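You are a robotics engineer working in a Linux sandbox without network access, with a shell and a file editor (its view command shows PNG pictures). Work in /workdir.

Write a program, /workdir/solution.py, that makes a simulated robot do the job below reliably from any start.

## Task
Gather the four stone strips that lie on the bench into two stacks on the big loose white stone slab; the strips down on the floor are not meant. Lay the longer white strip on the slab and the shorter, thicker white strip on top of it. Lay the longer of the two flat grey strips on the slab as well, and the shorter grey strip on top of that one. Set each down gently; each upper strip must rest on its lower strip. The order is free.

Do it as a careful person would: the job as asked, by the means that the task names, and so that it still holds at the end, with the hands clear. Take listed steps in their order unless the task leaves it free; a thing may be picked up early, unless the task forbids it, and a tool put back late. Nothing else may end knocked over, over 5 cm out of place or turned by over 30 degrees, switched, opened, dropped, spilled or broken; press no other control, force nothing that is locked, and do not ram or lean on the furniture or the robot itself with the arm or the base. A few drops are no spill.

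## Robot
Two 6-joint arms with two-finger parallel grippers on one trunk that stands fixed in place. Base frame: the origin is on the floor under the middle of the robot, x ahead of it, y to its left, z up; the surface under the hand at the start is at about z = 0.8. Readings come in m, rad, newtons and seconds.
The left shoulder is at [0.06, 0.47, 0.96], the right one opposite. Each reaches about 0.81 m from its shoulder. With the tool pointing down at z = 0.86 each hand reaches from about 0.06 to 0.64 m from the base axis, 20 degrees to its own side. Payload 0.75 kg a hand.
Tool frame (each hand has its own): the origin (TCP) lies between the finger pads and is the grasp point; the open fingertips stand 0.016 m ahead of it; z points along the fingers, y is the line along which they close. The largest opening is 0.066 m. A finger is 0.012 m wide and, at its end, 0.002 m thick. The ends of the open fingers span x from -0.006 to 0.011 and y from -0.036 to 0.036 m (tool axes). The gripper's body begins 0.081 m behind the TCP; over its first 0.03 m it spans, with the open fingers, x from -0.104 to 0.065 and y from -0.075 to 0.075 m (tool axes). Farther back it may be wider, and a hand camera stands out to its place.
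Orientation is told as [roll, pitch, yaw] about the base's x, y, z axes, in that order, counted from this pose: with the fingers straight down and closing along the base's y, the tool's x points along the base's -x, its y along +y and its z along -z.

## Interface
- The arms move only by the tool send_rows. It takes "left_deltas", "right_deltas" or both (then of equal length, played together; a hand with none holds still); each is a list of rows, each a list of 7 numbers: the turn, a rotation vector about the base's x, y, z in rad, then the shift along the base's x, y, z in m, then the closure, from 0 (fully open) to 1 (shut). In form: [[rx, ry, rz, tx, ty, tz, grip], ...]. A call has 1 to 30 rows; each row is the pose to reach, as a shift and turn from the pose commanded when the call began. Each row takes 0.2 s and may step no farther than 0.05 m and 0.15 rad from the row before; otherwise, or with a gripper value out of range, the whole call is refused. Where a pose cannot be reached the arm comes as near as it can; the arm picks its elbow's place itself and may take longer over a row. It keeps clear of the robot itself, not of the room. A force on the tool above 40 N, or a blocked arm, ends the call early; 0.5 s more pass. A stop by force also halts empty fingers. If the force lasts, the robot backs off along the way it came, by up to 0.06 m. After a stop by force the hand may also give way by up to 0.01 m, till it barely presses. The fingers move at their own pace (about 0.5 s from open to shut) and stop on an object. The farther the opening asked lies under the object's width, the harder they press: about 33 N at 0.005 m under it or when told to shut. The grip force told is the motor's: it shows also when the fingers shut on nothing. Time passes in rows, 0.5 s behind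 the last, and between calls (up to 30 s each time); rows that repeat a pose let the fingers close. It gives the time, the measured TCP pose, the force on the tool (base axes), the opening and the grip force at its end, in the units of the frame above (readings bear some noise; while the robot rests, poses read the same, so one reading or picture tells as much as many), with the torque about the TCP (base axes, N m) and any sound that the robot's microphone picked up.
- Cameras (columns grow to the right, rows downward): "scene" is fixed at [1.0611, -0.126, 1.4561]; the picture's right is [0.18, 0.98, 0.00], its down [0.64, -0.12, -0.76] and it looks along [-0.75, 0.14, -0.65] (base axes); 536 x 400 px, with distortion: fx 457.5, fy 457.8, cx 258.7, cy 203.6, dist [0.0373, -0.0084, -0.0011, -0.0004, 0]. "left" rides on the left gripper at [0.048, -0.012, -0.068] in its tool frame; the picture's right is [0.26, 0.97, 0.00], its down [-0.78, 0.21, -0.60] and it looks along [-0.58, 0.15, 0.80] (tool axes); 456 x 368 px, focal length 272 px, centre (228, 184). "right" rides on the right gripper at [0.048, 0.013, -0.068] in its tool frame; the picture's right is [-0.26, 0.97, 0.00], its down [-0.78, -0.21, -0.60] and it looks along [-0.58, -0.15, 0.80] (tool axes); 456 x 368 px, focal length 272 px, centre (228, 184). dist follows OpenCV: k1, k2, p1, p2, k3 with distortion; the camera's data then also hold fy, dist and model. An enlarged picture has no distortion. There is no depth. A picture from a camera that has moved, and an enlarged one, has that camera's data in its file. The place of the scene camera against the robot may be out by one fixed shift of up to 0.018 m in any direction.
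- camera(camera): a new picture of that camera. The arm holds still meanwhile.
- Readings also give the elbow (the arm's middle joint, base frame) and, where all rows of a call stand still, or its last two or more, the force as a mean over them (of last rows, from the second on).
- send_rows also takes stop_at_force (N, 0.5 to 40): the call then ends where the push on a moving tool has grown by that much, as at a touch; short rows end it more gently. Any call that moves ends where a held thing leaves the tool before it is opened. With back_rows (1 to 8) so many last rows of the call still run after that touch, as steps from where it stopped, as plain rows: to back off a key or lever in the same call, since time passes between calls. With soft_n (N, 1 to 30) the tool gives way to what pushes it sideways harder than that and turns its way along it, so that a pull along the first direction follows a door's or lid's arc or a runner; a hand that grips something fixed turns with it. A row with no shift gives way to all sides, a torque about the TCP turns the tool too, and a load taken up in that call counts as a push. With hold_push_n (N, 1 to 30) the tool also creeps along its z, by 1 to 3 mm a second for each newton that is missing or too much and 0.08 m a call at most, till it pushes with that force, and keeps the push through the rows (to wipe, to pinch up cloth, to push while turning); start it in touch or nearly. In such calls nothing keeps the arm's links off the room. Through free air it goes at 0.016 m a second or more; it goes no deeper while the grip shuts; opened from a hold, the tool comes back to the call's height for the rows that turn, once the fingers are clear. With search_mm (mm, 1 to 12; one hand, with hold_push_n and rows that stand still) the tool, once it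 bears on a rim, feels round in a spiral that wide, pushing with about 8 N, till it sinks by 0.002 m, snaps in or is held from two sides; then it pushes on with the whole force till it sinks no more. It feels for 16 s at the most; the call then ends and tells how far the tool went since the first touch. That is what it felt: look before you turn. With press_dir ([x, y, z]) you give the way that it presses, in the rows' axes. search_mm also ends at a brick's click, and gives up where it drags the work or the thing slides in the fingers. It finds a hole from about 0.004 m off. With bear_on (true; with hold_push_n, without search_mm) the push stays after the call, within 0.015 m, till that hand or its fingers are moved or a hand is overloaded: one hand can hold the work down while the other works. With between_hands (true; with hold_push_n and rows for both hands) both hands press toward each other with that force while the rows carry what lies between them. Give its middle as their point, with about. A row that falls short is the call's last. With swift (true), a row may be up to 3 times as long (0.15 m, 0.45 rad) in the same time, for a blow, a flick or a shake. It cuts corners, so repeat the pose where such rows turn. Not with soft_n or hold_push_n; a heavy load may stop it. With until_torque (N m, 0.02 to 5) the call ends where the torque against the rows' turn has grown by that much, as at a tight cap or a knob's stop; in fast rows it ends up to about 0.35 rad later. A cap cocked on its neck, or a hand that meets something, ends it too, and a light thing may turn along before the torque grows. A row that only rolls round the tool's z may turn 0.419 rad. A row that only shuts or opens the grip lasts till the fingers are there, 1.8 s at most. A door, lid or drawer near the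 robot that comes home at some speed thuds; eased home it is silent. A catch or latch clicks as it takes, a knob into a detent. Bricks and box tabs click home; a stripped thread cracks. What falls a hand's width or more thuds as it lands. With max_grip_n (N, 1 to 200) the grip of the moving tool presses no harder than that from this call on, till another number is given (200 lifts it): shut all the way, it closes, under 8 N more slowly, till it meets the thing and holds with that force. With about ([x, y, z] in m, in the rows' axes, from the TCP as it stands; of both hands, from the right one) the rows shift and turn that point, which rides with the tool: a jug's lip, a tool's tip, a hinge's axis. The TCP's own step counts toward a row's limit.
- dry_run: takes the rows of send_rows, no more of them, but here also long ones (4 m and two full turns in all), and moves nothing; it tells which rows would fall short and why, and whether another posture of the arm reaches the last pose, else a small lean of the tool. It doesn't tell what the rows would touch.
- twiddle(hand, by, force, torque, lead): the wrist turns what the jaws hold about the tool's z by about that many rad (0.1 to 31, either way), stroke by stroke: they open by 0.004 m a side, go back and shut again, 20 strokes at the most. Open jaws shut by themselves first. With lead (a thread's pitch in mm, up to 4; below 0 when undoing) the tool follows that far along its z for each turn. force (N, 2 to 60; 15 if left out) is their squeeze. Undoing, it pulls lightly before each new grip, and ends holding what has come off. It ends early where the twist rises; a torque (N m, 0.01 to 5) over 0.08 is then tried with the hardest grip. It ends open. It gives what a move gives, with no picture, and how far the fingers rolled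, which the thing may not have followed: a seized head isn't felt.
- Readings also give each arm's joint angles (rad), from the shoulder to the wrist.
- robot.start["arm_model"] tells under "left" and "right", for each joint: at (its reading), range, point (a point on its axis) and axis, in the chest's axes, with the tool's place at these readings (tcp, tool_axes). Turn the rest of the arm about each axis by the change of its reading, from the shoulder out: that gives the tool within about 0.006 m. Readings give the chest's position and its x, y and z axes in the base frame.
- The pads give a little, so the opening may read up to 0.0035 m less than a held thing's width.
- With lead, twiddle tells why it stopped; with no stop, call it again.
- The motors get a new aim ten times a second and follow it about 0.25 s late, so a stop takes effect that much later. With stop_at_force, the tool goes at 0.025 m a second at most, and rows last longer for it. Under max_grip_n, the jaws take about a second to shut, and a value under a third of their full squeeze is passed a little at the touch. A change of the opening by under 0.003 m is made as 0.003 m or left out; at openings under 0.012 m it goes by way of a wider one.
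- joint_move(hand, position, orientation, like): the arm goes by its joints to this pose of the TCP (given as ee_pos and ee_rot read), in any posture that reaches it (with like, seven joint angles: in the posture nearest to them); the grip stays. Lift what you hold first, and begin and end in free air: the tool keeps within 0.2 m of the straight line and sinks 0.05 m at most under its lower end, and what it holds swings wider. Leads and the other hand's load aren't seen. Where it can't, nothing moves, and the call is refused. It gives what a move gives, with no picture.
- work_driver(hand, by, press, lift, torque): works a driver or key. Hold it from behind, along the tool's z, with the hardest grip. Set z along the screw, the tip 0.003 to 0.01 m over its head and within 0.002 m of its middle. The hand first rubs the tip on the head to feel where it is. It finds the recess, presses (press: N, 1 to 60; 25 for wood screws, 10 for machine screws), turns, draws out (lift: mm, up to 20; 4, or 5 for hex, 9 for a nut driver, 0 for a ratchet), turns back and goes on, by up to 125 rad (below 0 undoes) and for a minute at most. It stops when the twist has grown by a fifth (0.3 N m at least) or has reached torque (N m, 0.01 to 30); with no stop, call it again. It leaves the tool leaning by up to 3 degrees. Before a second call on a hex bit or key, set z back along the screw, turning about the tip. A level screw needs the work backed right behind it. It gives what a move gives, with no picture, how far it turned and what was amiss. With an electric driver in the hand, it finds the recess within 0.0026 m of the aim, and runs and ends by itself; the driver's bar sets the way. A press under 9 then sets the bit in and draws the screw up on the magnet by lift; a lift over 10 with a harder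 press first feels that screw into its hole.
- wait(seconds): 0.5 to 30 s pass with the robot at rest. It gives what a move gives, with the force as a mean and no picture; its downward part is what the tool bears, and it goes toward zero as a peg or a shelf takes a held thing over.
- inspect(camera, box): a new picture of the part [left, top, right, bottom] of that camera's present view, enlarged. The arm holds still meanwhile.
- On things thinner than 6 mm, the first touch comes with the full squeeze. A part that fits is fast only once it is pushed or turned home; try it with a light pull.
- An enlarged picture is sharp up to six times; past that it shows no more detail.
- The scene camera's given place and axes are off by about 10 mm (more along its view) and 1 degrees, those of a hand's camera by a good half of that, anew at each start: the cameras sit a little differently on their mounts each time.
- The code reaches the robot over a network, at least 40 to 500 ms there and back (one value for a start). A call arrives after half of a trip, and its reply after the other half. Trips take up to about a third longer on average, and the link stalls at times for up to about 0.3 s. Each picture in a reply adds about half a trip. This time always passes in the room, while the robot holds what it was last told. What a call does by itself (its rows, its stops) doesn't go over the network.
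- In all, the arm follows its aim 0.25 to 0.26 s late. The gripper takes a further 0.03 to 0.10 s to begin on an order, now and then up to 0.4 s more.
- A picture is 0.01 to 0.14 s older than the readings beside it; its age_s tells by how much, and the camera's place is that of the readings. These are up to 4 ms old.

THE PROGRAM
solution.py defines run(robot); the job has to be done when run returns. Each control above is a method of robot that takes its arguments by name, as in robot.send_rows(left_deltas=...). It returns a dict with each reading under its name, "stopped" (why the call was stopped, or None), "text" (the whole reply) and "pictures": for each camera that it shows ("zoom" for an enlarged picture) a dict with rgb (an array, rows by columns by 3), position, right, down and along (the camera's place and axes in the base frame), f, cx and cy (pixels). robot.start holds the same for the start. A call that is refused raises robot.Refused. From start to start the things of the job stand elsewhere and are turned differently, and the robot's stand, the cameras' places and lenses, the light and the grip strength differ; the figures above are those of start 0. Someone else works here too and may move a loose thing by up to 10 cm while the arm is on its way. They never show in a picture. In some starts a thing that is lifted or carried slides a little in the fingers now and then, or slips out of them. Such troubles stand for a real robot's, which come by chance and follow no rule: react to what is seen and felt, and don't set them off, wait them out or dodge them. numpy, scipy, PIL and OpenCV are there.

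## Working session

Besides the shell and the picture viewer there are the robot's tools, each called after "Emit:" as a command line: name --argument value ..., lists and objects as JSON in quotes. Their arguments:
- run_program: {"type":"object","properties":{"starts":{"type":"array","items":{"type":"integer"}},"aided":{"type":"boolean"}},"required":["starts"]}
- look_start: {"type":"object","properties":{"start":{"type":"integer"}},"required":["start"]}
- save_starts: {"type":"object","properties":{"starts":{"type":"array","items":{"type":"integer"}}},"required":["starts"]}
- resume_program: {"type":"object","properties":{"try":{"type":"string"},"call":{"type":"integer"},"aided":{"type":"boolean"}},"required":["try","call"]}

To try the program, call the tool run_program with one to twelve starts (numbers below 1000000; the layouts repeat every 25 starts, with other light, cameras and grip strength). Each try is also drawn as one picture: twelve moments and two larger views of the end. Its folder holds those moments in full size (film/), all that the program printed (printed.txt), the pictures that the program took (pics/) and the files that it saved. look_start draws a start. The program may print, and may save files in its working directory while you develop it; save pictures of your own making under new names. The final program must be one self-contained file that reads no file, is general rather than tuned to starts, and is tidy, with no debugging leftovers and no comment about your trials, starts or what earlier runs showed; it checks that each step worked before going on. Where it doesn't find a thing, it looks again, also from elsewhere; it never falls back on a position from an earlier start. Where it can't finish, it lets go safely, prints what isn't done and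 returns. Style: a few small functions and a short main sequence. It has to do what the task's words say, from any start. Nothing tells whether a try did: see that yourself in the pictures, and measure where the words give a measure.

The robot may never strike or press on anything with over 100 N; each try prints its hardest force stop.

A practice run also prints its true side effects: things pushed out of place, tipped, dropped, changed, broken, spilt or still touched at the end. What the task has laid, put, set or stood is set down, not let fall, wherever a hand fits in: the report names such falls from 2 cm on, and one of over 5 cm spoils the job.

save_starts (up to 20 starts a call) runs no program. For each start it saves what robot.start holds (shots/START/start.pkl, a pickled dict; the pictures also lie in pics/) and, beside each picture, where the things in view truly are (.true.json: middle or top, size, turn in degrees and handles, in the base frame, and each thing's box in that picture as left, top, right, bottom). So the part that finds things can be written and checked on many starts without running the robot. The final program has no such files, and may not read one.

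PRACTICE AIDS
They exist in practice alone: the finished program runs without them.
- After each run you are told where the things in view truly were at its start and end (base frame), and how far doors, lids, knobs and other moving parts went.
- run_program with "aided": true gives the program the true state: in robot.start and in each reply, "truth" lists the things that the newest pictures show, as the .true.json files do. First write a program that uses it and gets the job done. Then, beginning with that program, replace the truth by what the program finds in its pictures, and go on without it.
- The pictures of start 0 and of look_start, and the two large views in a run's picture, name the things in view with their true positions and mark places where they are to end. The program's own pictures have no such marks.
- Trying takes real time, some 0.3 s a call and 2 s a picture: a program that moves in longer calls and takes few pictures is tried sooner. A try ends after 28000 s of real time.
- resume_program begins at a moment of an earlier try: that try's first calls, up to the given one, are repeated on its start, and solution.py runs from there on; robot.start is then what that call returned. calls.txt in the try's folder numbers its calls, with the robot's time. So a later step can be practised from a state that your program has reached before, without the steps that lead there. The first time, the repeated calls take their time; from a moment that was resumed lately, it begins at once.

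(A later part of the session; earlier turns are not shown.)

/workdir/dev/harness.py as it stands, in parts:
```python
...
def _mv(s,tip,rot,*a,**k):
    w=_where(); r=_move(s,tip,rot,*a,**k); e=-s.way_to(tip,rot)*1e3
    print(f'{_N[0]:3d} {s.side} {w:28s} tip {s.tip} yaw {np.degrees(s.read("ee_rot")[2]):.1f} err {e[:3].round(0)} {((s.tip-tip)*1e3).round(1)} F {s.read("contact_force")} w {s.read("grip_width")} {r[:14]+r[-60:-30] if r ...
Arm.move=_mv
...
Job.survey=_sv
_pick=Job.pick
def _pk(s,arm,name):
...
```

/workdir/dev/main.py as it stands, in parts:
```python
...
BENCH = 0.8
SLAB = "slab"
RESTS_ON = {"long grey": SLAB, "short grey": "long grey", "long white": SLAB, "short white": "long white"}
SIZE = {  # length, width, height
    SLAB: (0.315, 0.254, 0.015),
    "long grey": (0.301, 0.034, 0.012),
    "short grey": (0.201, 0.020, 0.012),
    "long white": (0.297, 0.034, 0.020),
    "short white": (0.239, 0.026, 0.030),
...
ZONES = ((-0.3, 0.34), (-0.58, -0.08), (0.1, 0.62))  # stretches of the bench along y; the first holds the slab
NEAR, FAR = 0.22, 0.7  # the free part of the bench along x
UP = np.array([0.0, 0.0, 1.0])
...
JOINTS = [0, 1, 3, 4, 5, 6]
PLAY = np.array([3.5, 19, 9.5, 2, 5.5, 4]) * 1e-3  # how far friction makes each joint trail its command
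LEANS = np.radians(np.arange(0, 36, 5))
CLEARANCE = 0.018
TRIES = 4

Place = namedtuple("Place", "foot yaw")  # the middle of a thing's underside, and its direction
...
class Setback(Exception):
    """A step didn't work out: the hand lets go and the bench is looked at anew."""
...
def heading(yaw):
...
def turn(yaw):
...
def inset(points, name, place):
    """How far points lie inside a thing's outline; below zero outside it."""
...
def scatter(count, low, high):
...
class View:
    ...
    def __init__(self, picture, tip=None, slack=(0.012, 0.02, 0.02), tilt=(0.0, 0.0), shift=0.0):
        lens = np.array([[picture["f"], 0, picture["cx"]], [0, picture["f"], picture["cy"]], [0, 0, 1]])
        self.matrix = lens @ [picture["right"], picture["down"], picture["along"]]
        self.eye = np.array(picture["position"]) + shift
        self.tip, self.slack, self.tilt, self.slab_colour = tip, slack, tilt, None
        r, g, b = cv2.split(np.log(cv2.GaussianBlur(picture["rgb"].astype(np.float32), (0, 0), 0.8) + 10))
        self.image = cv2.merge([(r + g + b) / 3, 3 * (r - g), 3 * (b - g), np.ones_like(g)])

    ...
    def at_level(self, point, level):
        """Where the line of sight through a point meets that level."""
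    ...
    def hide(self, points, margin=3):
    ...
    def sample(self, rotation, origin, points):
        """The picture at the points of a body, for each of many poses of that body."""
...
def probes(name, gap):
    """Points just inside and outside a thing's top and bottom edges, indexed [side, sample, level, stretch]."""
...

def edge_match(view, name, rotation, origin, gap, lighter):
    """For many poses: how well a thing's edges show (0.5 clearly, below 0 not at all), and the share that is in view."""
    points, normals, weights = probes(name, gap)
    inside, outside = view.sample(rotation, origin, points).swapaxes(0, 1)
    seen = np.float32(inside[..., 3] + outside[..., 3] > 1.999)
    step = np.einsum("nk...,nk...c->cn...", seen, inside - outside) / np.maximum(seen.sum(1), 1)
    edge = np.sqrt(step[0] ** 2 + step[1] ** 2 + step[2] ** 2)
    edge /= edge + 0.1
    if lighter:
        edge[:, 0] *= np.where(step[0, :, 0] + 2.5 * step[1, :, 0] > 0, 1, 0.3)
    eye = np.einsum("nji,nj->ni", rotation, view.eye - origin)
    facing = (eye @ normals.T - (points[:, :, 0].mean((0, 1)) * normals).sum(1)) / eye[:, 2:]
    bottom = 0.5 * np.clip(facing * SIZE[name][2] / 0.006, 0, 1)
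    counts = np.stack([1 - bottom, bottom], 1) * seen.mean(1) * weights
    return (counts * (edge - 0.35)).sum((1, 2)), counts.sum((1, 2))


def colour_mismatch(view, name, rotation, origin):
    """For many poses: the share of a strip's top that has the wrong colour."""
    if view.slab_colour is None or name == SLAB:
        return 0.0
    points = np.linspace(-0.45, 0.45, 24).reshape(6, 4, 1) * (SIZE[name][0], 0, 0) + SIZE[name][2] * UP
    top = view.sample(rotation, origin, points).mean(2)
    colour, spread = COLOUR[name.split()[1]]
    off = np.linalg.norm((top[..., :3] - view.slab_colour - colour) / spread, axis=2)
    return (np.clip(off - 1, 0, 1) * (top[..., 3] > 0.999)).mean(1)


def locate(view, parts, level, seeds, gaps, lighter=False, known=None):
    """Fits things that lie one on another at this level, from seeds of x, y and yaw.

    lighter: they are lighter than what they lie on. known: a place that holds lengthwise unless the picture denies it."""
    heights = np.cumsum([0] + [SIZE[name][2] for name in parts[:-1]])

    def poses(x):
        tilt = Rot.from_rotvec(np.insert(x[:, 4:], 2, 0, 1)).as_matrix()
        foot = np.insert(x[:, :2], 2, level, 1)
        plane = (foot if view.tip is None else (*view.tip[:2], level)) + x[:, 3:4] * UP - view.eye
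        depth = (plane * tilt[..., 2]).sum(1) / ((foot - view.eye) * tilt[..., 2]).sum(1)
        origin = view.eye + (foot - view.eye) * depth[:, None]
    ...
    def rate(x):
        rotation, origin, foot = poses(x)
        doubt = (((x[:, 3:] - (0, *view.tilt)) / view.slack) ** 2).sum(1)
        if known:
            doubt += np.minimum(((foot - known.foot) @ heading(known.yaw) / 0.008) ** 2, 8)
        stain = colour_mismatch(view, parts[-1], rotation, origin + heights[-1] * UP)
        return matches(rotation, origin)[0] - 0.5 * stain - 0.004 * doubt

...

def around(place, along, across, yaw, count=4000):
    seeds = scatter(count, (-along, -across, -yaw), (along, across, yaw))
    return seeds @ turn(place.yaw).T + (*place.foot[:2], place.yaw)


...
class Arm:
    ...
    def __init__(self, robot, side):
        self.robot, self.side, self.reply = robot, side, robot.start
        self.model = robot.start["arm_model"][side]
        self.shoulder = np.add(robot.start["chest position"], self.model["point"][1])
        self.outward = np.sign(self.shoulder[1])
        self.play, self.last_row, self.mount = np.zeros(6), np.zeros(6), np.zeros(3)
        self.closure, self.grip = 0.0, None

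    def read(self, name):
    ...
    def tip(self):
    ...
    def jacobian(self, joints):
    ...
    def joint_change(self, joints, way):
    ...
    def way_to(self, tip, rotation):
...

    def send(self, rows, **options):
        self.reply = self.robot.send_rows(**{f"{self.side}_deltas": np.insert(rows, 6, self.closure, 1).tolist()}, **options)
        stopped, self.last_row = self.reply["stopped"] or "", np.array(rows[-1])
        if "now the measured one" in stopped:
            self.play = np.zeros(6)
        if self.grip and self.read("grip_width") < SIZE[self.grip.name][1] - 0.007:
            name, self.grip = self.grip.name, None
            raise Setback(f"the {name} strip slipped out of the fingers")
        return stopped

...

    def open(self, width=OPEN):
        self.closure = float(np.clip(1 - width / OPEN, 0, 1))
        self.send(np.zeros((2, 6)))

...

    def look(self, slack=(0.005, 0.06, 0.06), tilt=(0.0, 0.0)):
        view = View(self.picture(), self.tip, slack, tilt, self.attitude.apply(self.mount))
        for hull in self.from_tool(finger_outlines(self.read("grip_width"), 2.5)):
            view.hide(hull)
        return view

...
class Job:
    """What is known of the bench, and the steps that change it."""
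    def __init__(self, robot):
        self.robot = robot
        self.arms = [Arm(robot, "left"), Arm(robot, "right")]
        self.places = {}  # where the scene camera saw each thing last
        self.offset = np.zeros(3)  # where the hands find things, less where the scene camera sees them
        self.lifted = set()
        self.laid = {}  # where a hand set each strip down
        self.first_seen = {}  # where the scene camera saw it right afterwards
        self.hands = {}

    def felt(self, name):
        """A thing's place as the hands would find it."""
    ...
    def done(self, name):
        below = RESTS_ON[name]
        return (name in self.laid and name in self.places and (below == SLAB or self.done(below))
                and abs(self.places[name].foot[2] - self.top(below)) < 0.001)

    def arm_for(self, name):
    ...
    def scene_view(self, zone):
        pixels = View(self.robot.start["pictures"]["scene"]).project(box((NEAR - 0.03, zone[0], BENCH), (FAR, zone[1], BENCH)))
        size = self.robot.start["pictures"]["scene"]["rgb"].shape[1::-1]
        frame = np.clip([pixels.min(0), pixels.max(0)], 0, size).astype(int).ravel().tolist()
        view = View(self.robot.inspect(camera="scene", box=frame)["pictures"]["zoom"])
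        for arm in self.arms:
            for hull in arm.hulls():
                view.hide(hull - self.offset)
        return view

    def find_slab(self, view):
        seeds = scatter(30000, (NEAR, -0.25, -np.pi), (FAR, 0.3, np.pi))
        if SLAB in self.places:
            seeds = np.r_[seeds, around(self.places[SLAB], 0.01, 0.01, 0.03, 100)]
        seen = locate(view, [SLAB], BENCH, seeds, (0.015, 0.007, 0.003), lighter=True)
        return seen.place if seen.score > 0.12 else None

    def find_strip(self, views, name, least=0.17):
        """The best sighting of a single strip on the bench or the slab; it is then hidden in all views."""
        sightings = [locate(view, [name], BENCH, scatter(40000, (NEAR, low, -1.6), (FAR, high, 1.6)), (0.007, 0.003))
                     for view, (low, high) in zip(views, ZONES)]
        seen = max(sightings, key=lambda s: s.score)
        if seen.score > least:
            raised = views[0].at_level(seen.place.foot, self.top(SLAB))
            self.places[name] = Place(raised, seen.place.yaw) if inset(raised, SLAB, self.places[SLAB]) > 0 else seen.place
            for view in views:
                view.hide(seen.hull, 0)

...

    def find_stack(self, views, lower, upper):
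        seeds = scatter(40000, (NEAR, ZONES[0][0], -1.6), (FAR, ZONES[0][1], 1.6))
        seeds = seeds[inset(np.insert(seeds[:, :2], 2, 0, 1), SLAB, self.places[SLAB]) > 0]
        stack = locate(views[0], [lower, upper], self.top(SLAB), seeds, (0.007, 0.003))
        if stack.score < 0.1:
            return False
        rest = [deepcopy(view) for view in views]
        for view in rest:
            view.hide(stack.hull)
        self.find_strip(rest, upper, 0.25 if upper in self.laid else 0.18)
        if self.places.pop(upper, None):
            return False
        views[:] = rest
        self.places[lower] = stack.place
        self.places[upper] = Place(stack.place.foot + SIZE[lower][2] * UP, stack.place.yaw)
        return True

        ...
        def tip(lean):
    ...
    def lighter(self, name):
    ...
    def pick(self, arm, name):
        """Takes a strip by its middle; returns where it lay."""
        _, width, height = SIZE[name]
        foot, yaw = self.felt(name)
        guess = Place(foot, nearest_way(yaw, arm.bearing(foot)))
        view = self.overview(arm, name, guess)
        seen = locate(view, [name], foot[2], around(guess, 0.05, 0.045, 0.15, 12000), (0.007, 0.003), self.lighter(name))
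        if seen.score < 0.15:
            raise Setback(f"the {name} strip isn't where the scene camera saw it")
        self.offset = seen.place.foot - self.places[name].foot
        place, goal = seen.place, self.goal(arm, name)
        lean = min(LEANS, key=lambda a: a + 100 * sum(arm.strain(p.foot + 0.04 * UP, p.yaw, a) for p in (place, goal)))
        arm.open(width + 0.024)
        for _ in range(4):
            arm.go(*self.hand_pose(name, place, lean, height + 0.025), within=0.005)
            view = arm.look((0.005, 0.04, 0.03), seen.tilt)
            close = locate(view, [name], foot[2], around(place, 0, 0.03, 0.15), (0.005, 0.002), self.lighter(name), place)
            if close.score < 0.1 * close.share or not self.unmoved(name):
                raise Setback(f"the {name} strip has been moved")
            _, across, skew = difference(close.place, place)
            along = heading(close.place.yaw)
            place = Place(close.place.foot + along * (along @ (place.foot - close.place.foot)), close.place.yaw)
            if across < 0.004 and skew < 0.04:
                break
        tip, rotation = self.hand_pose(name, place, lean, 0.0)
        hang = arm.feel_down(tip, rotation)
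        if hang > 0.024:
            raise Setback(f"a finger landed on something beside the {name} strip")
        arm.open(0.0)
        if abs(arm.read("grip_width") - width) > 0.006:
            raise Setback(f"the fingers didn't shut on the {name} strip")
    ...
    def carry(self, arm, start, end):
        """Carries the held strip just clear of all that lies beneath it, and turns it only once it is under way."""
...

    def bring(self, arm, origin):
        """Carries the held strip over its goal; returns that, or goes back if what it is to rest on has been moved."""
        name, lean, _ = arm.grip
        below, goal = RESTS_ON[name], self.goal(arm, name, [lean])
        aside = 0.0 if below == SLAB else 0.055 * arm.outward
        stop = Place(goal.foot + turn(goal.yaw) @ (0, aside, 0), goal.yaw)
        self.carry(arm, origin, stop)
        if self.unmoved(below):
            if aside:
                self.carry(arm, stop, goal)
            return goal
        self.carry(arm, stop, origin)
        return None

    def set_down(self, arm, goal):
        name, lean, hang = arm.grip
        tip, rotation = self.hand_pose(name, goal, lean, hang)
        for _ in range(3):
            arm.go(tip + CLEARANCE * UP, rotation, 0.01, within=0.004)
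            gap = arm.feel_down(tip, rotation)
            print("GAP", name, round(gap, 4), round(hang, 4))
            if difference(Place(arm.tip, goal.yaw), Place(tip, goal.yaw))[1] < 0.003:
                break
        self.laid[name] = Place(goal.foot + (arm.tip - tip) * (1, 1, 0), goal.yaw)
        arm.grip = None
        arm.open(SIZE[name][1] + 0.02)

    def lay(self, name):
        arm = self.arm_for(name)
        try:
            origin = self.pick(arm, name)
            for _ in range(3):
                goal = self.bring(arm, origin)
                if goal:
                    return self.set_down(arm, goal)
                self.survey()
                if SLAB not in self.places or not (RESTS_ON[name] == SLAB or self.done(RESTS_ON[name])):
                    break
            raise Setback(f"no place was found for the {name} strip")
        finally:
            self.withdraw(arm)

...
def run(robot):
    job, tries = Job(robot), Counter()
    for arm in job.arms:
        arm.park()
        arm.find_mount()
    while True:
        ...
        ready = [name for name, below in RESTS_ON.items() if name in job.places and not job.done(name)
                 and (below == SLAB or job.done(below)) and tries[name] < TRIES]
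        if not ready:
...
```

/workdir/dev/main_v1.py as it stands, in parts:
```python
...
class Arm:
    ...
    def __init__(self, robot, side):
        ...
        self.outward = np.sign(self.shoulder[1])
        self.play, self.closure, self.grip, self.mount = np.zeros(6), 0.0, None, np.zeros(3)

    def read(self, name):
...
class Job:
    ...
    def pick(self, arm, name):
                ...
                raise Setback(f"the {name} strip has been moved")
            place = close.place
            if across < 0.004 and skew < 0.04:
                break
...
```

```bash
cd /workdir/dev && cp main.py main_v2.py && python - <<'E'
s=open('main.py').read()
def rep(a,b,n=1):
    global s
    assert s.count(a)==n,(a,s.count(a))
    s=s.replace(a,b)
def between(a,b,new):
    global s
    i=s.index(a); j=s.index(b,i); s=s[:i]+new+s[j:]
rep('CLEARANCE = 0.018\nTRIES = 4','CLEARANCE = 0.022\nTRIES = 8')
between('def edge_match(','    edge = np.sqrt(step[0]','''def edge_steps(view, name, rotation, origin, gap):
    """For many poses: the step in each channel across each stretch of a thing's edges, and how much of it is in view."""
    inside, outside = view.sample(rotation, origin, probes(name, gap)[0]).swapaxes(0, 1)
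    seen = np.float32(inside[..., 3] + outside[..., 3] > 1.999)
    return np.einsum("nk...,nk...c->cn...", seen, inside - outside)[:3] / np.maximum(seen.sum(1), 1), seen.mean(1)


def edge_match(view, name, rotation, origin, gap, lighter):
    """For many poses: how well a thing's edges show (0.5 clearly, below 0 not at all), and the share that is in view."""
    points, normals, weights = probes(name, gap)
    step, seen = edge_steps(view, name, rotation, origin, gap)
''')
rep('* seen.mean(1) * weights','* seen * weights')
rep('''def colour_mismatch(''','''def edges_changed(earlier, later, name, place):
    """Whether two views from one spot differ along the edges that a thing had, as far as these are in both."""
    (a, seen_a), (b, seen_b) = (edge_steps(view, name, turn(place.yaw)[None], place.foot[None], 0.004) for view in (earlier, later))
    sizes = np.linalg.norm([a - b, a, b], axis=1)
    weights = (seen_a + seen_b == 2) * probes(name, 0.004)[2]
    return weights[sizes[0] > 0.5 * (sizes[1] + sizes[2] + 0.15)].sum() > 0.12 * weights.sum() + 0.02


def colour_mismatch(''')
rep('''known: a place that holds lengthwise unless the picture denies it."""''','''known: a place that is to hold lengthwise."""''')
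rep('''np.minimum(((foot - known.foot) @ heading(known.yaw) / 0.008) ** 2, 8)''','''((foot - known.foot) @ heading(known.yaw) / 0.005) ** 2''')
# arm
rep('''        self.play, self.last_row, self.mount = np.zeros(6), np.zeros(6), np.zeros(3)
        self.closure, self.grip = 0.0, None
''','''        self.play, self.closure, self.grip, self.mount = np.zeros(6), 0.0, None, np.zeros(3)
''')
between('    def send(self','    def open(self','''    def send(self, rows):
        try:
            self.reply = self.robot.send_rows(**{f"{self.side}_deltas": np.insert(rows, 6, self.closure, 1).tolist()})
        except self.robot.Refused as refusal:
            raise Setback(f"a move of the {self.side} arm was refused: {refusal}") from None
        if self.reply["stopped"]:
            self.play = np.zeros(6)
        if self.grip and self.read("grip_width") < SIZE[self.grip.name][1] - 0.007:
            name, self.grip = self.grip.name, None
            raise Setback(f"the {name} strip slipped out of the fingers")
        return not self.reply["stopped"]

    def move(self, tip, rotation, step=0.025):
        """Goes straight to a pose, each row leading by the play that the joints take up; false if it is stopped."""
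        way, joints = self.way_to(tip, rotation), self.read("joint angles")[JOINTS]
        count = int(max(np.linalg.norm(way[3:]) / step, np.linalg.norm(way[:3]) / 0.09)) + 1
        if count > 28:
            halfway = (self.tip + tip) / 2, Rot.from_rotvec(way[:3] / 2) * self.attitude
            return self.move(*halfway, step) and self.move(tip, rotation, step)
        first_lead, rows = self.jacobian(joints) @ (PLAY * self.play), []
        for share in np.r_[0, np.linspace(0, 1, count + 1)]:
            change = self.joint_change(joints, way)
            self.play = np.clip(self.play + np.sign(change) * (np.abs(change) > 0.002), -1, 1)
            lead = self.jacobian(joints) @ (PLAY * self.play)
            spin = Rot.from_rotvec(lead[:3]) * Rot.from_rotvec(share * way[:3]) * Rot.from_rotvec(-first_lead[:3])
            rows.append([*spin.as_rotvec(), *(share * way[3:] + lead[3:] - first_lead[3:])])
            joints = joints + change / count * (share > 0)
        if not self.send(rows):
            return False
        shortfall = self.joint_change(self.read("joint angles")[JOINTS], self.way_to(tip, rotation))
        self.play = np.clip(self.play + shortfall / PLAY, -1, 1)
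        return True

    def go(self, tip, rotation, step=0.025, within=0.02):
        """Moves through free air, and again while the fingertips are farther off than asked."""
        for _ in range(3):
            if not self.move(tip, rotation, step):
                raise Setback(f"the {self.side} arm was stopped on its way")
            if np.linalg.norm(self.tip - tip) < within:
                return

    def feel_down(self, tip, rotation):
        """Lowers the hand step by step until it no longer follows, and eases off; returns how far above tip that is."""
        lag = 0.0
        while self.tip[2] > tip[2] - 0.025:
            height = self.tip[2]
            step = np.clip((height - tip[2]) / 2, 0.004, 0.01)
            aim, turned = (self.tip, self.attitude) if lag > 0.001 else (tip, rotation)
            if not self.move(np.append(aim[:2], height - step), turned, 0.002):
                break
            sunk = height - self.tip[2]
            lag = 0.0 if sunk > 0.75 * step else lag + step - sunk
            if lag > 0.007 and sunk < 0.001:
                self.send([[0, 0, 0, 0, 0, min(lag, 0.012)]] * 2)
                break
        return self.tip[2] - tip[2]

''')
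rep('''    def look(self, slack=(0.005, 0.06, 0.06), tilt=(0.0, 0.0)):
''','''    def look(self, slack=(0.005, 0.06, 0.06), tilt=(0.0, 0.0)):
''')
between('    def find_slab(self','    def find_stack(self','''    def find(self, views, name, least=0.17):
        """Notes the best sighting of the slab or of a single strip; a strip is then hidden in all views."""
        if name == SLAB:
            sightings = [locate(view, [name], BENCH, anywhere(view.zone, np.pi), (0.015, 0.007, 0.003), True) for view in views]
        else:
            sightings = [locate(view, [name], BENCH, anywhere(view.zone), (0.007, 0.003)) for view in views]
        seen = max(sightings, key=lambda s: s.score)
        if seen.score < least:
            return False
        self.places[name] = seen.place
        if name != SLAB:
            raised = views[sightings.index(seen)].at_level(seen.place.foot, self.top(SLAB))
            if inset(raised, SLAB, self.places[SLAB]) > 0:
                self.places[name] = Place(raised, seen.place.yaw)
            for view in views:
                view.hide(seen.hull, 0)
        return True

    def survey(self):
        """Finds the slab and all strips that aren't in a hand anew."""
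        self.places, self.views = {}, [self.scene_view(zone) for zone in ZONES]
        if not self.find(self.views[:1], SLAB):
            return
        if self.slab_colour is None:
            foot, yaw = self.places[SLAB]
            top = self.views[0].sample(turn(yaw)[None], foot[None], scatter(400, (-0.11, -0.09, 0.015), (0.11, 0.11, 0.015)))[0]
            self.slab_colour = np.median(top[:, :3], 0)
        views = deepcopy(self.views)
        for view in views:
            view.slab_colour = self.slab_colour
        held = [arm.grip.name for arm in self.arms if arm.grip]
        for upper in ("short white", "short grey"):
            lower = RESTS_ON[upper]
            if upper in self.lifted and upper not in held and self.find_stack(views, lower, upper):
                continue
            for name in (lower, upper):
                if name not in held:
                    self.find(views, name)
        for name in self.laid.keys() & self.places.keys():
            self.first_seen.setdefault(name, self.places[name])

    def unmoved(self, name):
        """Whether a thing still lies as at the last survey, as far as the scene camera sees it past the arms."""
        earlier = min(self.views, key=lambda view: abs(np.mean(view.zone) - self.places[name].foot[1]))
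        return not edges_changed(earlier, self.scene_view(earlier.zone), name, self.places[name])

''')
rep('''views[sightings.index(seen)].at_level''','''views[best].at_level''')
rep('''        seen = max(sightings, key=lambda s: s.score)
        if seen.score < least:''','''        best = np.argmax([sighting.score for sighting in sightings])
        seen = sightings[best]
        if seen.score < least:''')
rep('''        seeds = scatter(40000, (NEAR, ZONES[0][0], -1.6), (FAR, ZONES[0][1], 1.6))
''','''        seeds = anywhere(ZONES[0])
''')
rep('''        self.find_strip(rest, upper, 0.25 if upper in self.laid else 0.18)
        if self.places.pop(upper, None):
            return False
''','''        if self.find(rest, upper, 0.25 if upper in self.laid else 0.18):
            del self.places[upper]
            return False
''')
rep('''def around(place,''','''def anywhere(zone, yaw=np.pi / 2):
    return scatter(40000, (NEAR, zone[0], -yaw), (FAR, zone[1], yaw))


def around(place,''')
rep('''self.tip, self.slack, self.tilt, self.slab_colour = tip, slack, tilt, None''','''self.tip, self.slack, self.tilt = tip, slack, tilt
        self.zone = self.slab_colour = None''')
rep('''["pictures"]["zoom"])
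''','''["pictures"]["zoom"])
        view.zone = zone
''')
rep('''        self.hands = {}
''','''        self.hands = {}
        self.views, self.slab_colour = [], None
''')
# pick
rep('''        self.offset = seen.place.foot - self.places[name].foot
''','''        old_offset, self.offset = self.offset, seen.place.foot - self.places[name].foot
''')
rep('''                raise Setback(f"the {name} strip has been moved")
''','''                self.offset = old_offset
                raise Setback(f"the {name} strip has been moved")
''')
rep('''            along = heading(close.place.yaw)
            place = Place(close.place.foot + along * (along @ (place.foot - close.place.foot)), close.place.yaw)
''','''            place = close.place
''')
rep('''self.lighter(name), place)
''','''self.lighter(name), seen.place)
''')
between('    def bring(self','    def set_down(self','''    def bring(self, arm, origin):
        """Carries the held strip over its goal and returns that; goes back to look if what it is to rest on has been moved."""
        name, lean, _ = arm.grip
        below = RESTS_ON[name]
        for checks_left in (2, 1, 0):
            goal = self.goal(arm, name, [lean])
            self.carry(arm, origin, goal)
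            if not checks_left or self.unmoved(below):
                return goal
            self.carry(arm, goal, origin)
            self.survey()
            if not self.done(below):
                raise Setback(f"no place was found for the {name} strip")

''')
rep('''        below = RESTS_ON[name]
        return (name in self.laid and name in self.places and (below == SLAB or self.done(below))
                and abs(self.places[name].foot[2] - self.top(below)) < 0.001)
''','''        if name == SLAB or name not in self.places:
            return name in self.places
        below = RESTS_ON[name]
        return name in self.laid and self.done(below) and abs(self.places[name].foot[2] - self.top(below)) < 0.001
''')
rep('''            arm.go(tip + CLEARANCE * UP, rotation, 0.01, within=0.004)
            gap''','''            arm.go(tip + CLEARANCE * UP, rotation, 0.01, within=0.008)
            gap''')
between('            origin = self.pick(arm, name)','        finally:','''            origin = self.pick(arm, name)
            self.set_down(arm, self.bring(arm, origin))
''')
rep('''                 and (below == SLAB or job.done(below)) and tries''','''                 and job.done(below) and tries''')
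open('main.py','w').write(s)
h=open('harness.py').read()
h=h.replace('''{r[:14]+r[-60:-30] if r else ""}''','''{"" if r else s.reply["stopped"]}''')
h=h.replace("_pick=Job.pick","""_un=Job.unmoved
def _u(s,n):
    r=_un(s,n); print('   UNMOVED',n,r,'call',_N[0]); return r
Job.unmoved=_u
_pick=Job.pick""")
open('harness.py','w').write(h)
E
cd .. && cat dev/main.py dev/harness.py > solution.py && python -c "import solution"
```

```text
(no output)
```

Emit:
run_program --starts '[0,16,2,7]' --aided true

```text
start 0: the program ran to its end; ended at 288 s after 174 calls; force stops 0; side effects: none; picture: runs/007_start0/film.png
truly, at the start (base frame, m): stone strip middle [0.441, 0.219, 0.81], turned 6.0 degrees; white stone slab middle [0.444, -0.022, 0.807], turned 169.0 degrees; stone strip middle [0.522, 0.31, 0.815], turned 7.0 degrees; broken stone strip middle [0.466, -0.249, 0.806], turned 10.0 degrees; broken stone strip middle [0.394, -0.345, 0.806], turned -177.0 degrees; spanner middle [0.665, 0.15, 0.804], turned 94.0 degrees; rubber stamp middle [0.45, -0.49, 0.839], turned 90.0 degrees
truly, at the end (base frame, m): stone strip middle [0.441, 0.034, 0.825], turned 6.0 degrees; white stone slab middle [0.444, -0.022, 0.807], turned 169.0 degrees; stone strip middle [0.439, 0.033, 0.85], turned 6.0 degrees; broken stone strip middle [0.409, -0.093, 0.821], turned 7.0 degrees; broken stone strip middle [0.41, -0.093, 0.833], turned -174.0 degrees; rubber stamp middle [0.45, -0.49, 0.839], turned 90.0 degrees
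truly, parts that move: bench scale tare button slides from 0 (shut) to 2 (open) mm: -0 at the start, -0 to -0 on the way, -0 at the end
 [-16.4  16.4  -3.8] w 0.0256 
      TRUTH short white [0.453, 0.078, 0.87] 7.0 tilt 1 [0.853, 0.887]
159 left bring.carry.go               tip [0.4608 0.0801 0.8553] yaw 6.5 err [2. 4. 5.] [ 0.4 -2.2 -3.4] F [-17.9  20.1  -5. ] w 0.0256 
      TRUTH short white [0.44, 0.033, 0.868] 6.0 tilt 1 [0.851, 0.885]
160 left bring.carry.go               tip [0.4474 0.0356 0.8534] yaw 5.9 err [9. 3. 2.] [ 0.9 -0.9 -5.3] F [-18.3  24.8  -5.8] w 0.0256 
   UNMOVED long white True call 161
162 left set_down.go                  tip [0.4475 0.0337 0.8544] yaw 6.1 err [3. 4. 4.] [ 1.  -2.7 -4.3] F [ 12.6 -16.3  -4.5] w 0.0256 
      TRUTH short white [0.437, 0.036, 0.854] 6.0 tilt 1 [0.837, 0.871]
163 left set_down.feel_down           tip [0.4449 0.0382 0.8392] yaw 6.0 err [9. 5. 3.] [-1.6  1.7 -6.4] F [ 19.1 -23.6  -6.3] w 0.0256 
      TRUTH short white [0.437, 0.035, 0.85] 6.0 tilt 0 [0.835, 0.865]
164 left set_down.feel_down           tip [0.4447 0.0378 0.8352] yaw 5.5 err [ 4.  2. -6.] [-1.7  1.3  0. ] F [  7.2 -10.6   6.2] w 0.0256 
165 left set_down.feel_down           tip [0.4459 0.0361 0.835 ] yaw 5.8 err [-4. -4. -4.] [-0.5 -0.4  3.8] F [-17.5  22.9   0. ] w 0.0256 
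166 left set_down.feel_down           tip [0.4468 0.0356 0.8349] yaw 5.8 err [-1. -9. -1.] [ 0.9 -0.4  3.9] F [  8.4 -15.2  15.6] w 0.0256 
GAP short white -0.0017 0.0017
169 left withdraw.rise                tip [0.4309 0.0327 0.8941] yaw 5.7 err [ 1.  7. -1.] [ 0.5 -1.7  1.3] F [-0.1  0.6 -9.2] w 0.0456 
171 left withdraw.park.go             tip [0.2329 0.2961 1.0512] yaw 0.3 err [-26. -16.   5.] [ 2.9 -3.9 21.2] F [ 8.1 -9.8  5.4] w 0.0656 
   fit#59 survey.find_stack.locate ['long white', 'short white'] [0.4389 0.0092 0.815 ] yaw 6.6 score 0.28/1.00 tilt [0.6 0.6] 0.2s
   fit#63 survey.find_stack.locate ['long grey', 'short grey'] [ 0.4067 -0.1184  0.815 ] yaw 7.6 score 0.36/1.00 tilt [0.2 0.1] 0.2s
174 SURVEY {'slab': [0.42], 'long white+short white': [0.28], 'short white?': [0.07, 0.12, 0.11], 'long grey+short grey': [0.36], 'short grey?': [0.18, 0.13, 0.07]}
      slab         [ 0.4429 -0.047   0.8   ] 170.2 truth [0.444, -0.022, 0.807] 169.0 tilt 0
      long white   [0.4389 0.0092 0.815 ] 6.6 truth [0.441, 0.034, 0.825] 6.0 tilt 0
      short white  [0.4389 0.0092 0.835 ] 6.6 truth [0.439, 0.033, 0.85] 6.0 tilt 0
      long grey    [ 0.4067 -0.1184  0.815 ] 7.6 truth [0.409, -0.093, 0.821] 7.0 tilt 0
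      short grey   [ 0.4067 -0.1184  0.827 ] 7.6 truth [0.41, -0.093, 0.833] -174.0 tilt 0

start 16: the program ran to its end; ended at 288 s after 179 calls; force stops 1, the hardest at 40 N; side effects: none; picture: runs/007_start16/film.png
truly, at the start (base frame, m): stone strip middle [0.52, 0.292, 0.81], turned -4.0 degrees; white stone slab middle [0.496, 0.08, 0.807], turned -14.0 degrees; stone strip middle [0.408, 0.442, 0.815], turned -43.0 degrees; broken stone strip middle [0.58, -0.161, 0.806], turned 2.0 degrees; broken stone strip middle [0.428, -0.309, 0.806], turned -80.0 degrees; rubber stamp middle [0.5, -0.44, 0.839], turned 90.0 degrees; spanner middle [0.715, 0.2, 0.804], turned 94.0 degrees
truly, at the end (base frame, m): stone strip middle [0.481, 0.112, 0.825], turned 16.0 degrees; white stone slab middle [0.496, 0.08, 0.807], turned -14.0 degrees; stone strip middle [0.49, 0.116, 0.85], turned 16.0 degrees; broken stone strip middle [0.435, 0.024, 0.821], turned 11.0 degrees; broken stone strip middle [0.445, 0.028, 0.833], turned -168.0 degrees; rubber stamp middle [0.5, -0.44, 0.839], turned 90.0 degrees
truly, parts that move: bench scale tare button slides from 0 (shut) to 2 (open) mm: -0 at the start, -0 to -0 on the way, -0 at the end; spray bottle trigger turns from 0 (shut) to 20 (open) degrees: -0 at the start, -0 to -0 on the way, -0 at the end
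.114, 0.877] 16.0 tilt 2 [0.86, 0.894]
164 left bring.carry.go               tip [0.4918 0.1182 0.8623] yaw 14.7 err [ 9. -9.  2.] [-0.2 -0.2  4.4] F [-20.5  18.5  -6.7] w 0.0256 
   UNMOVED long white True call 165
166 left set_down.go                  tip [0.4907 0.1166 0.86  ] yaw 14.8 err [-1. -4.  2.] [-1.3 -1.9  2.1] F [ 1.9 -2.6  0.7] w 0.0256 
      TRUTH short white [0.49, 0.115, 0.863] 16.0 tilt 2 [0.846, 0.879]
167 left set_down.feel_down           tip [0.4913 0.1193 0.8478] yaw 14.8 err [ 0. -2.  3.] [-0.7  0.8 -2.2] F [ 3.2 -3.7  1. ] w 0.0256 
      TRUTH short white [0.491, 0.115, 0.856] 16.0 tilt 2 [0.839, 0.872]
168 left set_down.feel_down           tip [0.4923 0.1186 0.8407] yaw 14.4 err [ 0. -2. -4.] [ 0.3  0.1 -1.2] F [-8.2  6.9 -1.3] w 0.0256 
      TRUTH short white [0.49, 0.116, 0.85] 16.0 tilt 1 [0.835, 0.866]
169 left set_down.feel_down           tip [0.4914 0.1197 0.8353] yaw 14.4 err [ 4.  2. -4.] [-0.6  1.2 -1.4] F [ 8.5 -7.4  7.6] w 0.0256 
170 left set_down.feel_down           tip [0.4915 0.1196 0.8354] yaw 14.5 err [ 0. -2. -2.] [-0.5  1.1  4.1] F [-7.7  6.9  7.4] w 0.0256 
171 left set_down.feel_down           tip [0.4917 0.1196 0.8353] yaw 14.6 err [-5. -2.  2.] [0.2 0.  3.9] F [ 9.8 -8.7 16.3] w 0.0256 
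GAP short white -0.0005 0.0009
      TRUTH short white [0.49, 0.116, 0.85] 16.0 tilt 0 [0.835, 0.865]
174 left withdraw.rise                tip [0.4882 0.1166 0.8953] yaw 14.9 err [2. 6. 5.] [ 2.2 -1.9 -0.2] F [-0.9  0.5 -8.4] w 0.0458 
176 left withdraw.park.go             tip [0.2336 0.2979 1.0487] yaw 0.0 err [-30. -19.  -0.] [ 3.6 -2.1 18.7] F [ 9.1 -6.9  4.3] w 0.0657 
   fit#59 survey.find_stack.locate ['long white', 'short white'] [0.4734 0.1197 0.815 ] yaw 15.6 score 0.37/1.00 tilt [0.7 0.9] 0.3s
   fit#63 survey.find_stack.locate ['long grey', 'short grey'] [0.423  0.0315 0.815 ] yaw 12.3 score 0.33/1.00 tilt [-0.   0.5] 0.3s
179 SURVEY {'slab': [0.45], 'long white+short white': [0.37], 'short white?': [0.11, 0.08, 0.06], 'long grey+short grey': [0.33], 'short grey?': [0.09, 0.1, 0.08]}
      slab         [0.4842 0.0869 0.8   ] -13.1 truth [0.496, 0.08, 0.807] -14.0 tilt 0
      long white   [0.4734 0.1197 0.815 ] 15.6 truth [0.481, 0.112, 0.825] 16.0 tilt 0
      short white  [0.4734 0.1197 0.835 ] 15.6 truth [0.49, 0.116, 0.85] 16.0 tilt 0
      long grey    [0.423  0.0315 0.815 ] 12.3 truth [0.435, 0.024, 0.821] 11.0 tilt 0
      short grey   [0.423  0.0315 0.827 ] 12.3 truth [0.445, 0.028, 0.833] -168.0 tilt 0

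start 2: the program ran to its end; ended at 287 s after 175 calls; force stops 1, the hardest at 51 N; side effects: none; picture: runs/007_start2/film.png
truly, at the start (base frame, m): stone strip middle [0.477, 0.264, 0.81], turned 177.0 degrees; white stone slab middle [0.401, 0.015, 0.807], turned 177.0 degrees; stone strip middle [0.322, 0.449, 0.815], turned -81.0 degrees; broken stone strip middle [0.452, -0.193, 0.806], turned 5.0 degrees; broken stone strip middle [0.537, -0.294, 0.806], turned 160.0 degrees; grease-spotted tile middle [0.37, 0.75, 0.805], turned 90.0 degrees; scored tile middle [0.59, 0.72, 0.805], turned 87.0 degrees; slurry-stained tile middle [0.59, 0.88, 0.805], turned 92.0 degrees; rubber stamp middle [0.45, -0.44, 0.839], turned 90.0 degrees; batch card middle [0.72, -0.1, 0.801], turned 90.0 degrees; finished tile middle [0.59, 0.56, 0.805], turned 91.0 degrees
truly, at the end (base frame, m): stone strip middle [0.387, 0.059, 0.825], turned -166.0 degrees; white stone slab middle [0.401, 0.015, 0.807], turned 177.0 degrees; stone strip middle [0.378, 0.058, 0.85], turned 13.0 degrees; broken stone strip middle [0.374, -0.05, 0.821], turned 17.0 degrees; broken stone strip middle [0.38, -0.049, 0.833], turned -163.0 degrees; rubber stamp middle [0.45, -0.44, 0.839], turned 90.0 degrees
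truly, parts that move: bench scale tare button slides from 0 (shut) to 2 (open) mm: -0 at the start, -0 to -0 on the way, -0 at the end; spray bottle trigger turns from 0 (shut) to 20 (open) degrees: -0 at the start, -0 to -0 on the way, -0 at the end
 0.0679 0.859 ] yaw 14.4 err [ 5. -6. -8.] [-2.3  0.7  0.8] F [-14.8  20.7  -6.3] w 0.0255 
   UNMOVED long white True call 160
161 left set_down.go                  tip [0.3843 0.0661 0.8588] yaw 14.7 err [ 7. -5. -3.] [-1.3 -1.1  0.6] F [-16.7  20.7  -7. ] w 0.0255 
      TRUTH short white [0.378, 0.056, 0.863] 15.0 tilt 5 [0.839, 0.887]
162 left set_down.feel_down           tip [0.3862 0.0655 0.8487] yaw 15.5 err [-4.  3. 12.] [ 0.6 -1.7 -0.1] F [ 2.9 -4.1  3. ] w 0.0255 
      TRUTH short white [0.377, 0.058, 0.856] 15.0 tilt 3 [0.835, 0.877]
163 left set_down.feel_down           tip [0.3852 0.0677 0.8418] yaw 15.3 err [-1.  3.  8.] [-0.4  0.5 -0.7] F [ 2.9 -3.8  3. ] w 0.0255 
      TRUTH short white [0.377, 0.058, 0.852] 14.0 tilt 1 [0.835, 0.869]
164 left set_down.feel_down           tip [0.3847 0.0679 0.8376] yaw 14.7 err [-1.  3. -2.] [-0.9  0.7 -0.2] F [ 3.1 -5.2  3.2] w 0.0255 
165 left set_down.feel_down           tip [0.3854 0.0678 0.8357] yaw 14.7 err [-1.  2. -2.] [-0.2  0.6  2.1] F [ 7.4 -9.8 12.3] w 0.0255 
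166 left set_down.feel_down           tip [0.3856 0.0678 0.8357] yaw 14.7 err [-7. -9. -0.] [ 0.2 -0.   4. ] F [ 8.1 -9.1 16.6] w 0.0255 
167 left set_down.feel_down           tip [0.3858 0.0678 0.8356] yaw 14.8 err [ 2. -6.  1.] [0.2 0.  3.9] F [-0.1 -0.8 17.6] w 0.0255 
GAP short white -0.0006 0.0012
170 left withdraw.rise                tip [0.3856 0.0685 0.8935] yaw 14.7 err [2. 4. 1.] [ 0.7 -0.7  0.2] F [-2.3  2.2 -8.7] w 0.0458 
172 left withdraw.park.go             tip [0.2336 0.2957 1.0433] yaw 0.1 err [-24.  -7.   2.] [ 3.6 -4.3 13.3] F [ 8.3 -9.   5.5] w 0.0658 
   fit#58 survey.find_stack.locate ['long white', 'short white'] [0.3725 0.0596 0.815 ] yaw 14.4 score 0.30/1.00 tilt [ 0.  -0.3] 0.3s
   fit#62 survey.find_stack.locate ['long grey', 'short grey'] [ 0.3715 -0.051   0.815 ] yaw 17.8 score 0.26/1.00 tilt [-0.5 -0.2] 0.3s
175 SURVEY {'slab': [0.36], 'long white+short white': [0.3], 'short white?': [0.19, 0.18, 0.12], 'long grey+short grey': [0.26], 'short grey?': [0.11, 0.11, 0.11]}
      slab         [0.3947 0.0159 0.8   ] 176.5 truth [0.401, 0.015, 0.807] 177.0 tilt 0
      long white   [0.3725 0.0596 0.815 ] 14.4 truth [0.387, 0.059, 0.825] -166.0 tilt 0
      short white  [0.3725 0.0596 0.835 ] 14.4 truth [0.378, 0.058, 0.85] 13.0 tilt 0
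      long grey    [ 0.3715 -0.051   0.815 ] 17.8 truth [0.374, -0.05, 0.821] 17.0 tilt 0
      short grey   [ 0.3715 -0.051   0.827 ] 17.8 truth [0.38, -0.049, 0.833] -163.0 tilt 0

start 7: the program ran to its end; ended at 531 s after 309 calls; force stops 2, the hardest at 43 N; side effects: none; picture: runs/007_start7/film.png
truly, at the start (base frame, m): stone strip middle [0.382, 0.296, 0.81], turned -174.0 degrees; white stone slab middle [0.356, 0.064, 0.807], turned 81.0 degrees; stone strip middle [0.343, 0.475, 0.815], turned -148.0 degrees; broken stone strip middle [0.499, -0.172, 0.806], turned -10.0 degrees; broken stone strip middle [0.361, -0.363, 0.806], turned -60.0 degrees; rubber stamp middle [0.45, -0.44, 0.839], turned 90.0 degrees; spanner middle [0.665, 0.2, 0.804], turned 94.0 degrees; batch card middle [0.72, -0.1, 0.801], turned 90.0 degrees
truly, at the end (base frame, m): stone strip middle [0.357, 0.157, 0.825], turned 141.0 degrees; white stone slab middle [0.356, 0.064, 0.807], turned 81.0 degrees; stone strip middle [0.362, 0.153, 0.85], turned 141.0 degrees; broken stone strip middle [0.378, 0.029, 0.821], turned -37.0 degrees; broken stone strip middle [0.377, -0.012, 0.821], turned 145.0 degrees; rubber stamp middle [0.45, -0.44, 0.839], turned 90.0 degrees
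truly, parts that move: bench scale tare button slides from 0 (shut) to 2 (open) mm: -0 at the start, -0 to -0 on the way, -0 at the end
258 
      TRUTH short white [0.363, 0.154, 0.865] 142.0 tilt 1 [0.848, 0.883]
294 left bring.carry.go               tip [0.357  0.1601 0.8508] yaw -37.4 err [ 5. 14. -8.] [ 0.4  0.5 -6.7] F [-12.4  14.2  -5.4] w 0.0258 
   UNMOVED long white True call 295
296 left set_down.go                  tip [0.355  0.1591 0.8509] yaw -37.5 err [13. 17. -9.] [-1.6 -0.5 -6.6] F [ 8.1 -8.1 -9.3] w 0.0258 
      TRUTH short white [0.362, 0.153, 0.86] 142.0 tilt 1 [0.844, 0.876]
297 left set_down.feel_down           tip [0.3566 0.1594 0.8455] yaw -37.0 err [ 1. -1. -1.] [ 0.  -0.2  2.3] F [ 10.3 -10.7  -5.2] w 0.0258 
      TRUTH short white [0.362, 0.154, 0.854] 142.0 tilt 1 [0.838, 0.871]
298 left set_down.feel_down           tip [0.3568 0.1611 0.8396] yaw -36.6 err [ 7. -1.  7.] [ 0.2  1.7 -0.9] F [ 2.5 -4.   1.9] w 0.0258 
      TRUTH short white [0.362, 0.155, 0.85] 142.0 tilt 1 [0.835, 0.865]
299 left set_down.feel_down           tip [0.3565 0.1615 0.8352] yaw -37.0 err [ 4. -3. -1.] [-0.1  1.8 -0.4] F [-0.6  1.5  3. ] w 0.0258 
300 left set_down.feel_down           tip [0.3571 0.1604 0.8351] yaw -37.0 err [-2. -2. -1.] [0.6 0.7 3.9] F [-2.3  3.  11. ] w 0.0258 
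301 left set_down.feel_down           tip [0.3573 0.16   0.835 ] yaw -36.9 err [-4.  0.  2.] [ 0.2 -0.4  3.9] F [-0.5  1.8 18.9] w 0.0258 
GAP short white -0.0005 0.0005
304 left withdraw.rise                tip [0.3575 0.1576 0.8978] yaw -37.0 err [-7. -1. -2.] [ 0.2 -3.   2.6] F [-3.3  1.9 -9.3] w 0.0459 
306 left withdraw.park.go             tip [0.2327 0.2944 1.0379] yaw -0.1 err [  2. -25.  -2.] [ 2.7 -5.6  7.9] F [ 8.2 -9.   5.2] w 0.066 
   fit#110 survey.find_stack.locate ['long white', 'short white'] [0.3795 0.1429 0.815 ] yaw -40.6 score 0.37/1.00 tilt [-0.4  0.2] 0.3s
   fit#114 survey.find_stack.locate ['long grey', 'short grey'] [0.3702 0.0437 0.815 ] yaw -39.5 score 0.22/0.93 tilt [ 0.1 -0.5] 0.3s
309 SURVEY {'slab': [0.41], 'long white+short white': [0.37], 'short white?': [0.17, 0.08, 0.13], 'long grey+short grey': [0.22], 'short grey?': [0.22, 0.1, 0.15]}
      slab         [0.3737 0.0536 0.8   ] 80.7 truth [0.356, 0.064, 0.807] 81.0 tilt 0
      long white   [0.3795 0.1429 0.815 ] -40.6 truth [0.357, 0.157, 0.825] 141.0 tilt 0
      short white  [0.3795 0.1429 0.835 ] -40.6 truth [0.362, 0.153, 0.85] 141.0 tilt 0
      long grey    [0.3702 0.0437 0.815 ] -39.5 truth [0.378, 0.029, 0.821] -37.0 tilt 0
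      short grey   [0.3702 0.0437 0.827 ] -39.5 truth [0.377, -0.012, 0.821] 145.0 tilt 0
```

```bash
cd /workdir; for s in 16 2 7; do echo "### $s"; grep -B7 -A3 "40 N" runs/007_start$s/printed.txt | grep -v TRUTH | cut -c1-190; done; grep -nE "PICK|Setback|GAP|UNMOVED|SURVEY|grip Grip" runs/007_start7/printed.txt | cut -c1-200
```

```text
### 16
   UNMOVED short white True call 146
147 left pick.feel_down               tip [0.4073 0.4395 0.8403] yaw -43.9 err [ 3. 10.  4.] [-2.2 -0.3 -2.7] F [2.1 0.7 5.8] w 0.0498 
148 left pick.feel_down               tip [0.407  0.4409 0.828 ] yaw -44.2 err [-3.  7. -2.] [-2.4  1.1 -2.3] F [ 1.9 -1.6  5.7] w 0.0498 
149 left pick.feel_down               tip [0.4059 0.4394 0.8151] yaw -44.4 err [-1. 12. -5.] [-3.6 -0.3 -2.9] F [-1.   0.8  6.2] w 0.0498 
150 left pick.feel_down               tip [0.4055 0.4397 0.8034] yaw -43.9 err [ 3. 14.  4.] [-4.  -0.1 -4.1] F [-0.7  1.8  5.7] w 0.0498 
151 left pick.feel_down               tip [0.4063 0.4404 0.8007] yaw -44.5 err [-3. 11. -7.] [-3.2  0.6  1.3] F [-1.3 -0.6 19.8] w 0.0506 
152 left pick.feel_down               tip [0.4064 0.4405 0.8008] yaw -44.4 err [-3. -7.  2.] [0.1 0.2 4.1] F [-7.6 -0.7 29.4] w 0.0506 
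153 left pick.feel_down               tip [0.4061 0.4402 0.8009] yaw -44.5 err [ 0.  0. -2.] [-0.3 -0.3  4.1] F [-2.9 -0.1  4.7] w 0.0502 stopped in row 5 (left hand): the force on the tool 
    grip Grip(name='short white', lean=np.float64(0.08726646259971647), hang=np.float64(0.0008970689747208604)) offset [ 0.0129 -0.014   0.    ] mount [-0.0069 -0.0005  0.0075]
155 left bring.carry.go               tip [0.4089 0.4394 0.8295] yaw -43.9 err [-0. 13.  4.] [-0.5 -0.3 -5.4] F [ -0.2   0.5 -15.2] w 0.0256 
### 2
### 7
3:9 SURVEY {'slab': [0.5], 'long white': [0.53, 0.07, 0.53], 'short white': [0.16, 0.08, 0.48], 'long grey': [0.35, 0.37, 0.1], 'short grey': [0.12, 0.39, 0.12]}
9:=== PICK long grey
14:   UNMOVED long grey True call 17
22:    grip Grip(name='long grey', lean=np.float64(0.0), hang=np.float64(0.00018825603063465923)) offset [-0.0057  0.0035  0.    ] mount [-0.0001  0.007   0.0034]
37:   UNMOVED slab True call 33
48:GAP long grey 0.0018 0.0002
61:GAP long grey 0.0012 0.0002
64:56 SURVEY {'slab': [0.45], 'long white': [0.53, 0.07, 0.53], 'short white': [0.12, 0.08, 0.48], 'long grey': [0.41, 0.07, 0.09], 'short grey': [0.13, 0.39, 0.12]}
70:=== PICK short grey
76:   UNMOVED short grey True call 65
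79:   UNMOVED short grey True call 69
82:   UNMOVED short grey True call 73
85:   UNMOVED short grey True call 77
93:    grip Grip(name='short grey', lean=np.float64(0.08726646259971647), hang=np.float64(0.000793778097555764)) offset [-0.0025 -0.0063  0.    ] mount [-0.0001  0.007   0.0034]
128:   UNMOVED long grey False call 103
158:121 SURVEY {'slab': [0.45], 'long white': [0.53, 0.16, 0.53], 'short white': [0.12, 0.2, 0.48], 'long grey': [0.41, 0.15, 0.14]}
195:   UNMOVED long grey False call 138
226:156 SURVEY {'slab': [0.49], 'long white': [0.53, 0.14, 0.53], 'short white': [0.12, 0.15, 0.48], 'long grey': [0.41, 0.14, 0.1]}
274:GAP short grey 0.004 0.0008
279:187 SURVEY {'slab': [0.47], 'long white': [0.53, 0.08, 0.53], 'short white': [0.18, 0.08, 0.48], 'long grey+short grey': [0.23], 'short grey?': [0.22, 0.1, 0.11]}
285:=== PICK long white
291:   UNMOVED long white True call 196
298:    grip Grip(name='long white', lean=np.float64(0.0), hang=np.float64(0.00028004014964910784)) offset [-0.025   0.0149  0.    ] mount [0.0011 0.     0.006 ]
306:Setback: the long white strip slipped out of the fingers.
308:213 SURVEY {'slab': [0.48], 'long white': [0.55, 0.07, 0.55], 'short white': [0.18, 0.08, 0.48], 'long grey+short grey': [0.24], 'short grey?': [0.22, 0.1, 0.14]}
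314:=== PICK long white
319:   UNMOVED long white True call 221
327:    grip Grip(name='long white', lean=np.float64(0.0), hang=np.float64(0.0002683606304190178)) offset [-0.0218  0.0141  0.    ] mount [0.0011 0.     0.006 ]
336:   UNMOVED slab True call 235
346:GAP long white -0.0 0.0003
350:249 SURVEY {'slab': [0.44], 'long white': [0.42, 0.07, 0.43], 'short white': [0.18, 0.08, 0.48], 'long grey+short grey': [0.24], 'short grey?': [0.22, 0.1, 0.14]}
356:=== PICK short white
361:   UNMOVED short white True call 257
367:    grip Grip(name='short white', lean=np.float64(0.0), hang=np.float64(0.0004221918006332981)) offset [-0.027   0.0138  0.    ] mount [0.0011 0.     0.006 ]
372:Setback: the short white strip slipped out of the fingers.
375:271 SURVEY {'slab': [0.44], 'long white+short white': [0.24], 'short white?': [0.17, 0.08, 0.48], 'long white': [0.42, 0.08, 0.43], 'short white': [0.17, 0.08, 0.48], 'long grey+short grey': [0.24
381:=== PICK short white
386:   UNMOVED short white True call 279
393:    grip Grip(name='short white', lean=np.float64(0.0), hang=np.float64(0.0005092719851292893)) offset [-0.0324  0.011   0.    ] mount [0.0011 0.     0.006 ]
410:   UNMOVED long white True call 295
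420:GAP short white -0.0005 0.0005
425:309 SURVEY {'slab': [0.41], 'long white+short white': [0.37], 'short white?': [0.17, 0.08, 0.13], 'long grey+short grey': [0.22], 'short grey?': [0.22, 0.1, 0.15]}
```

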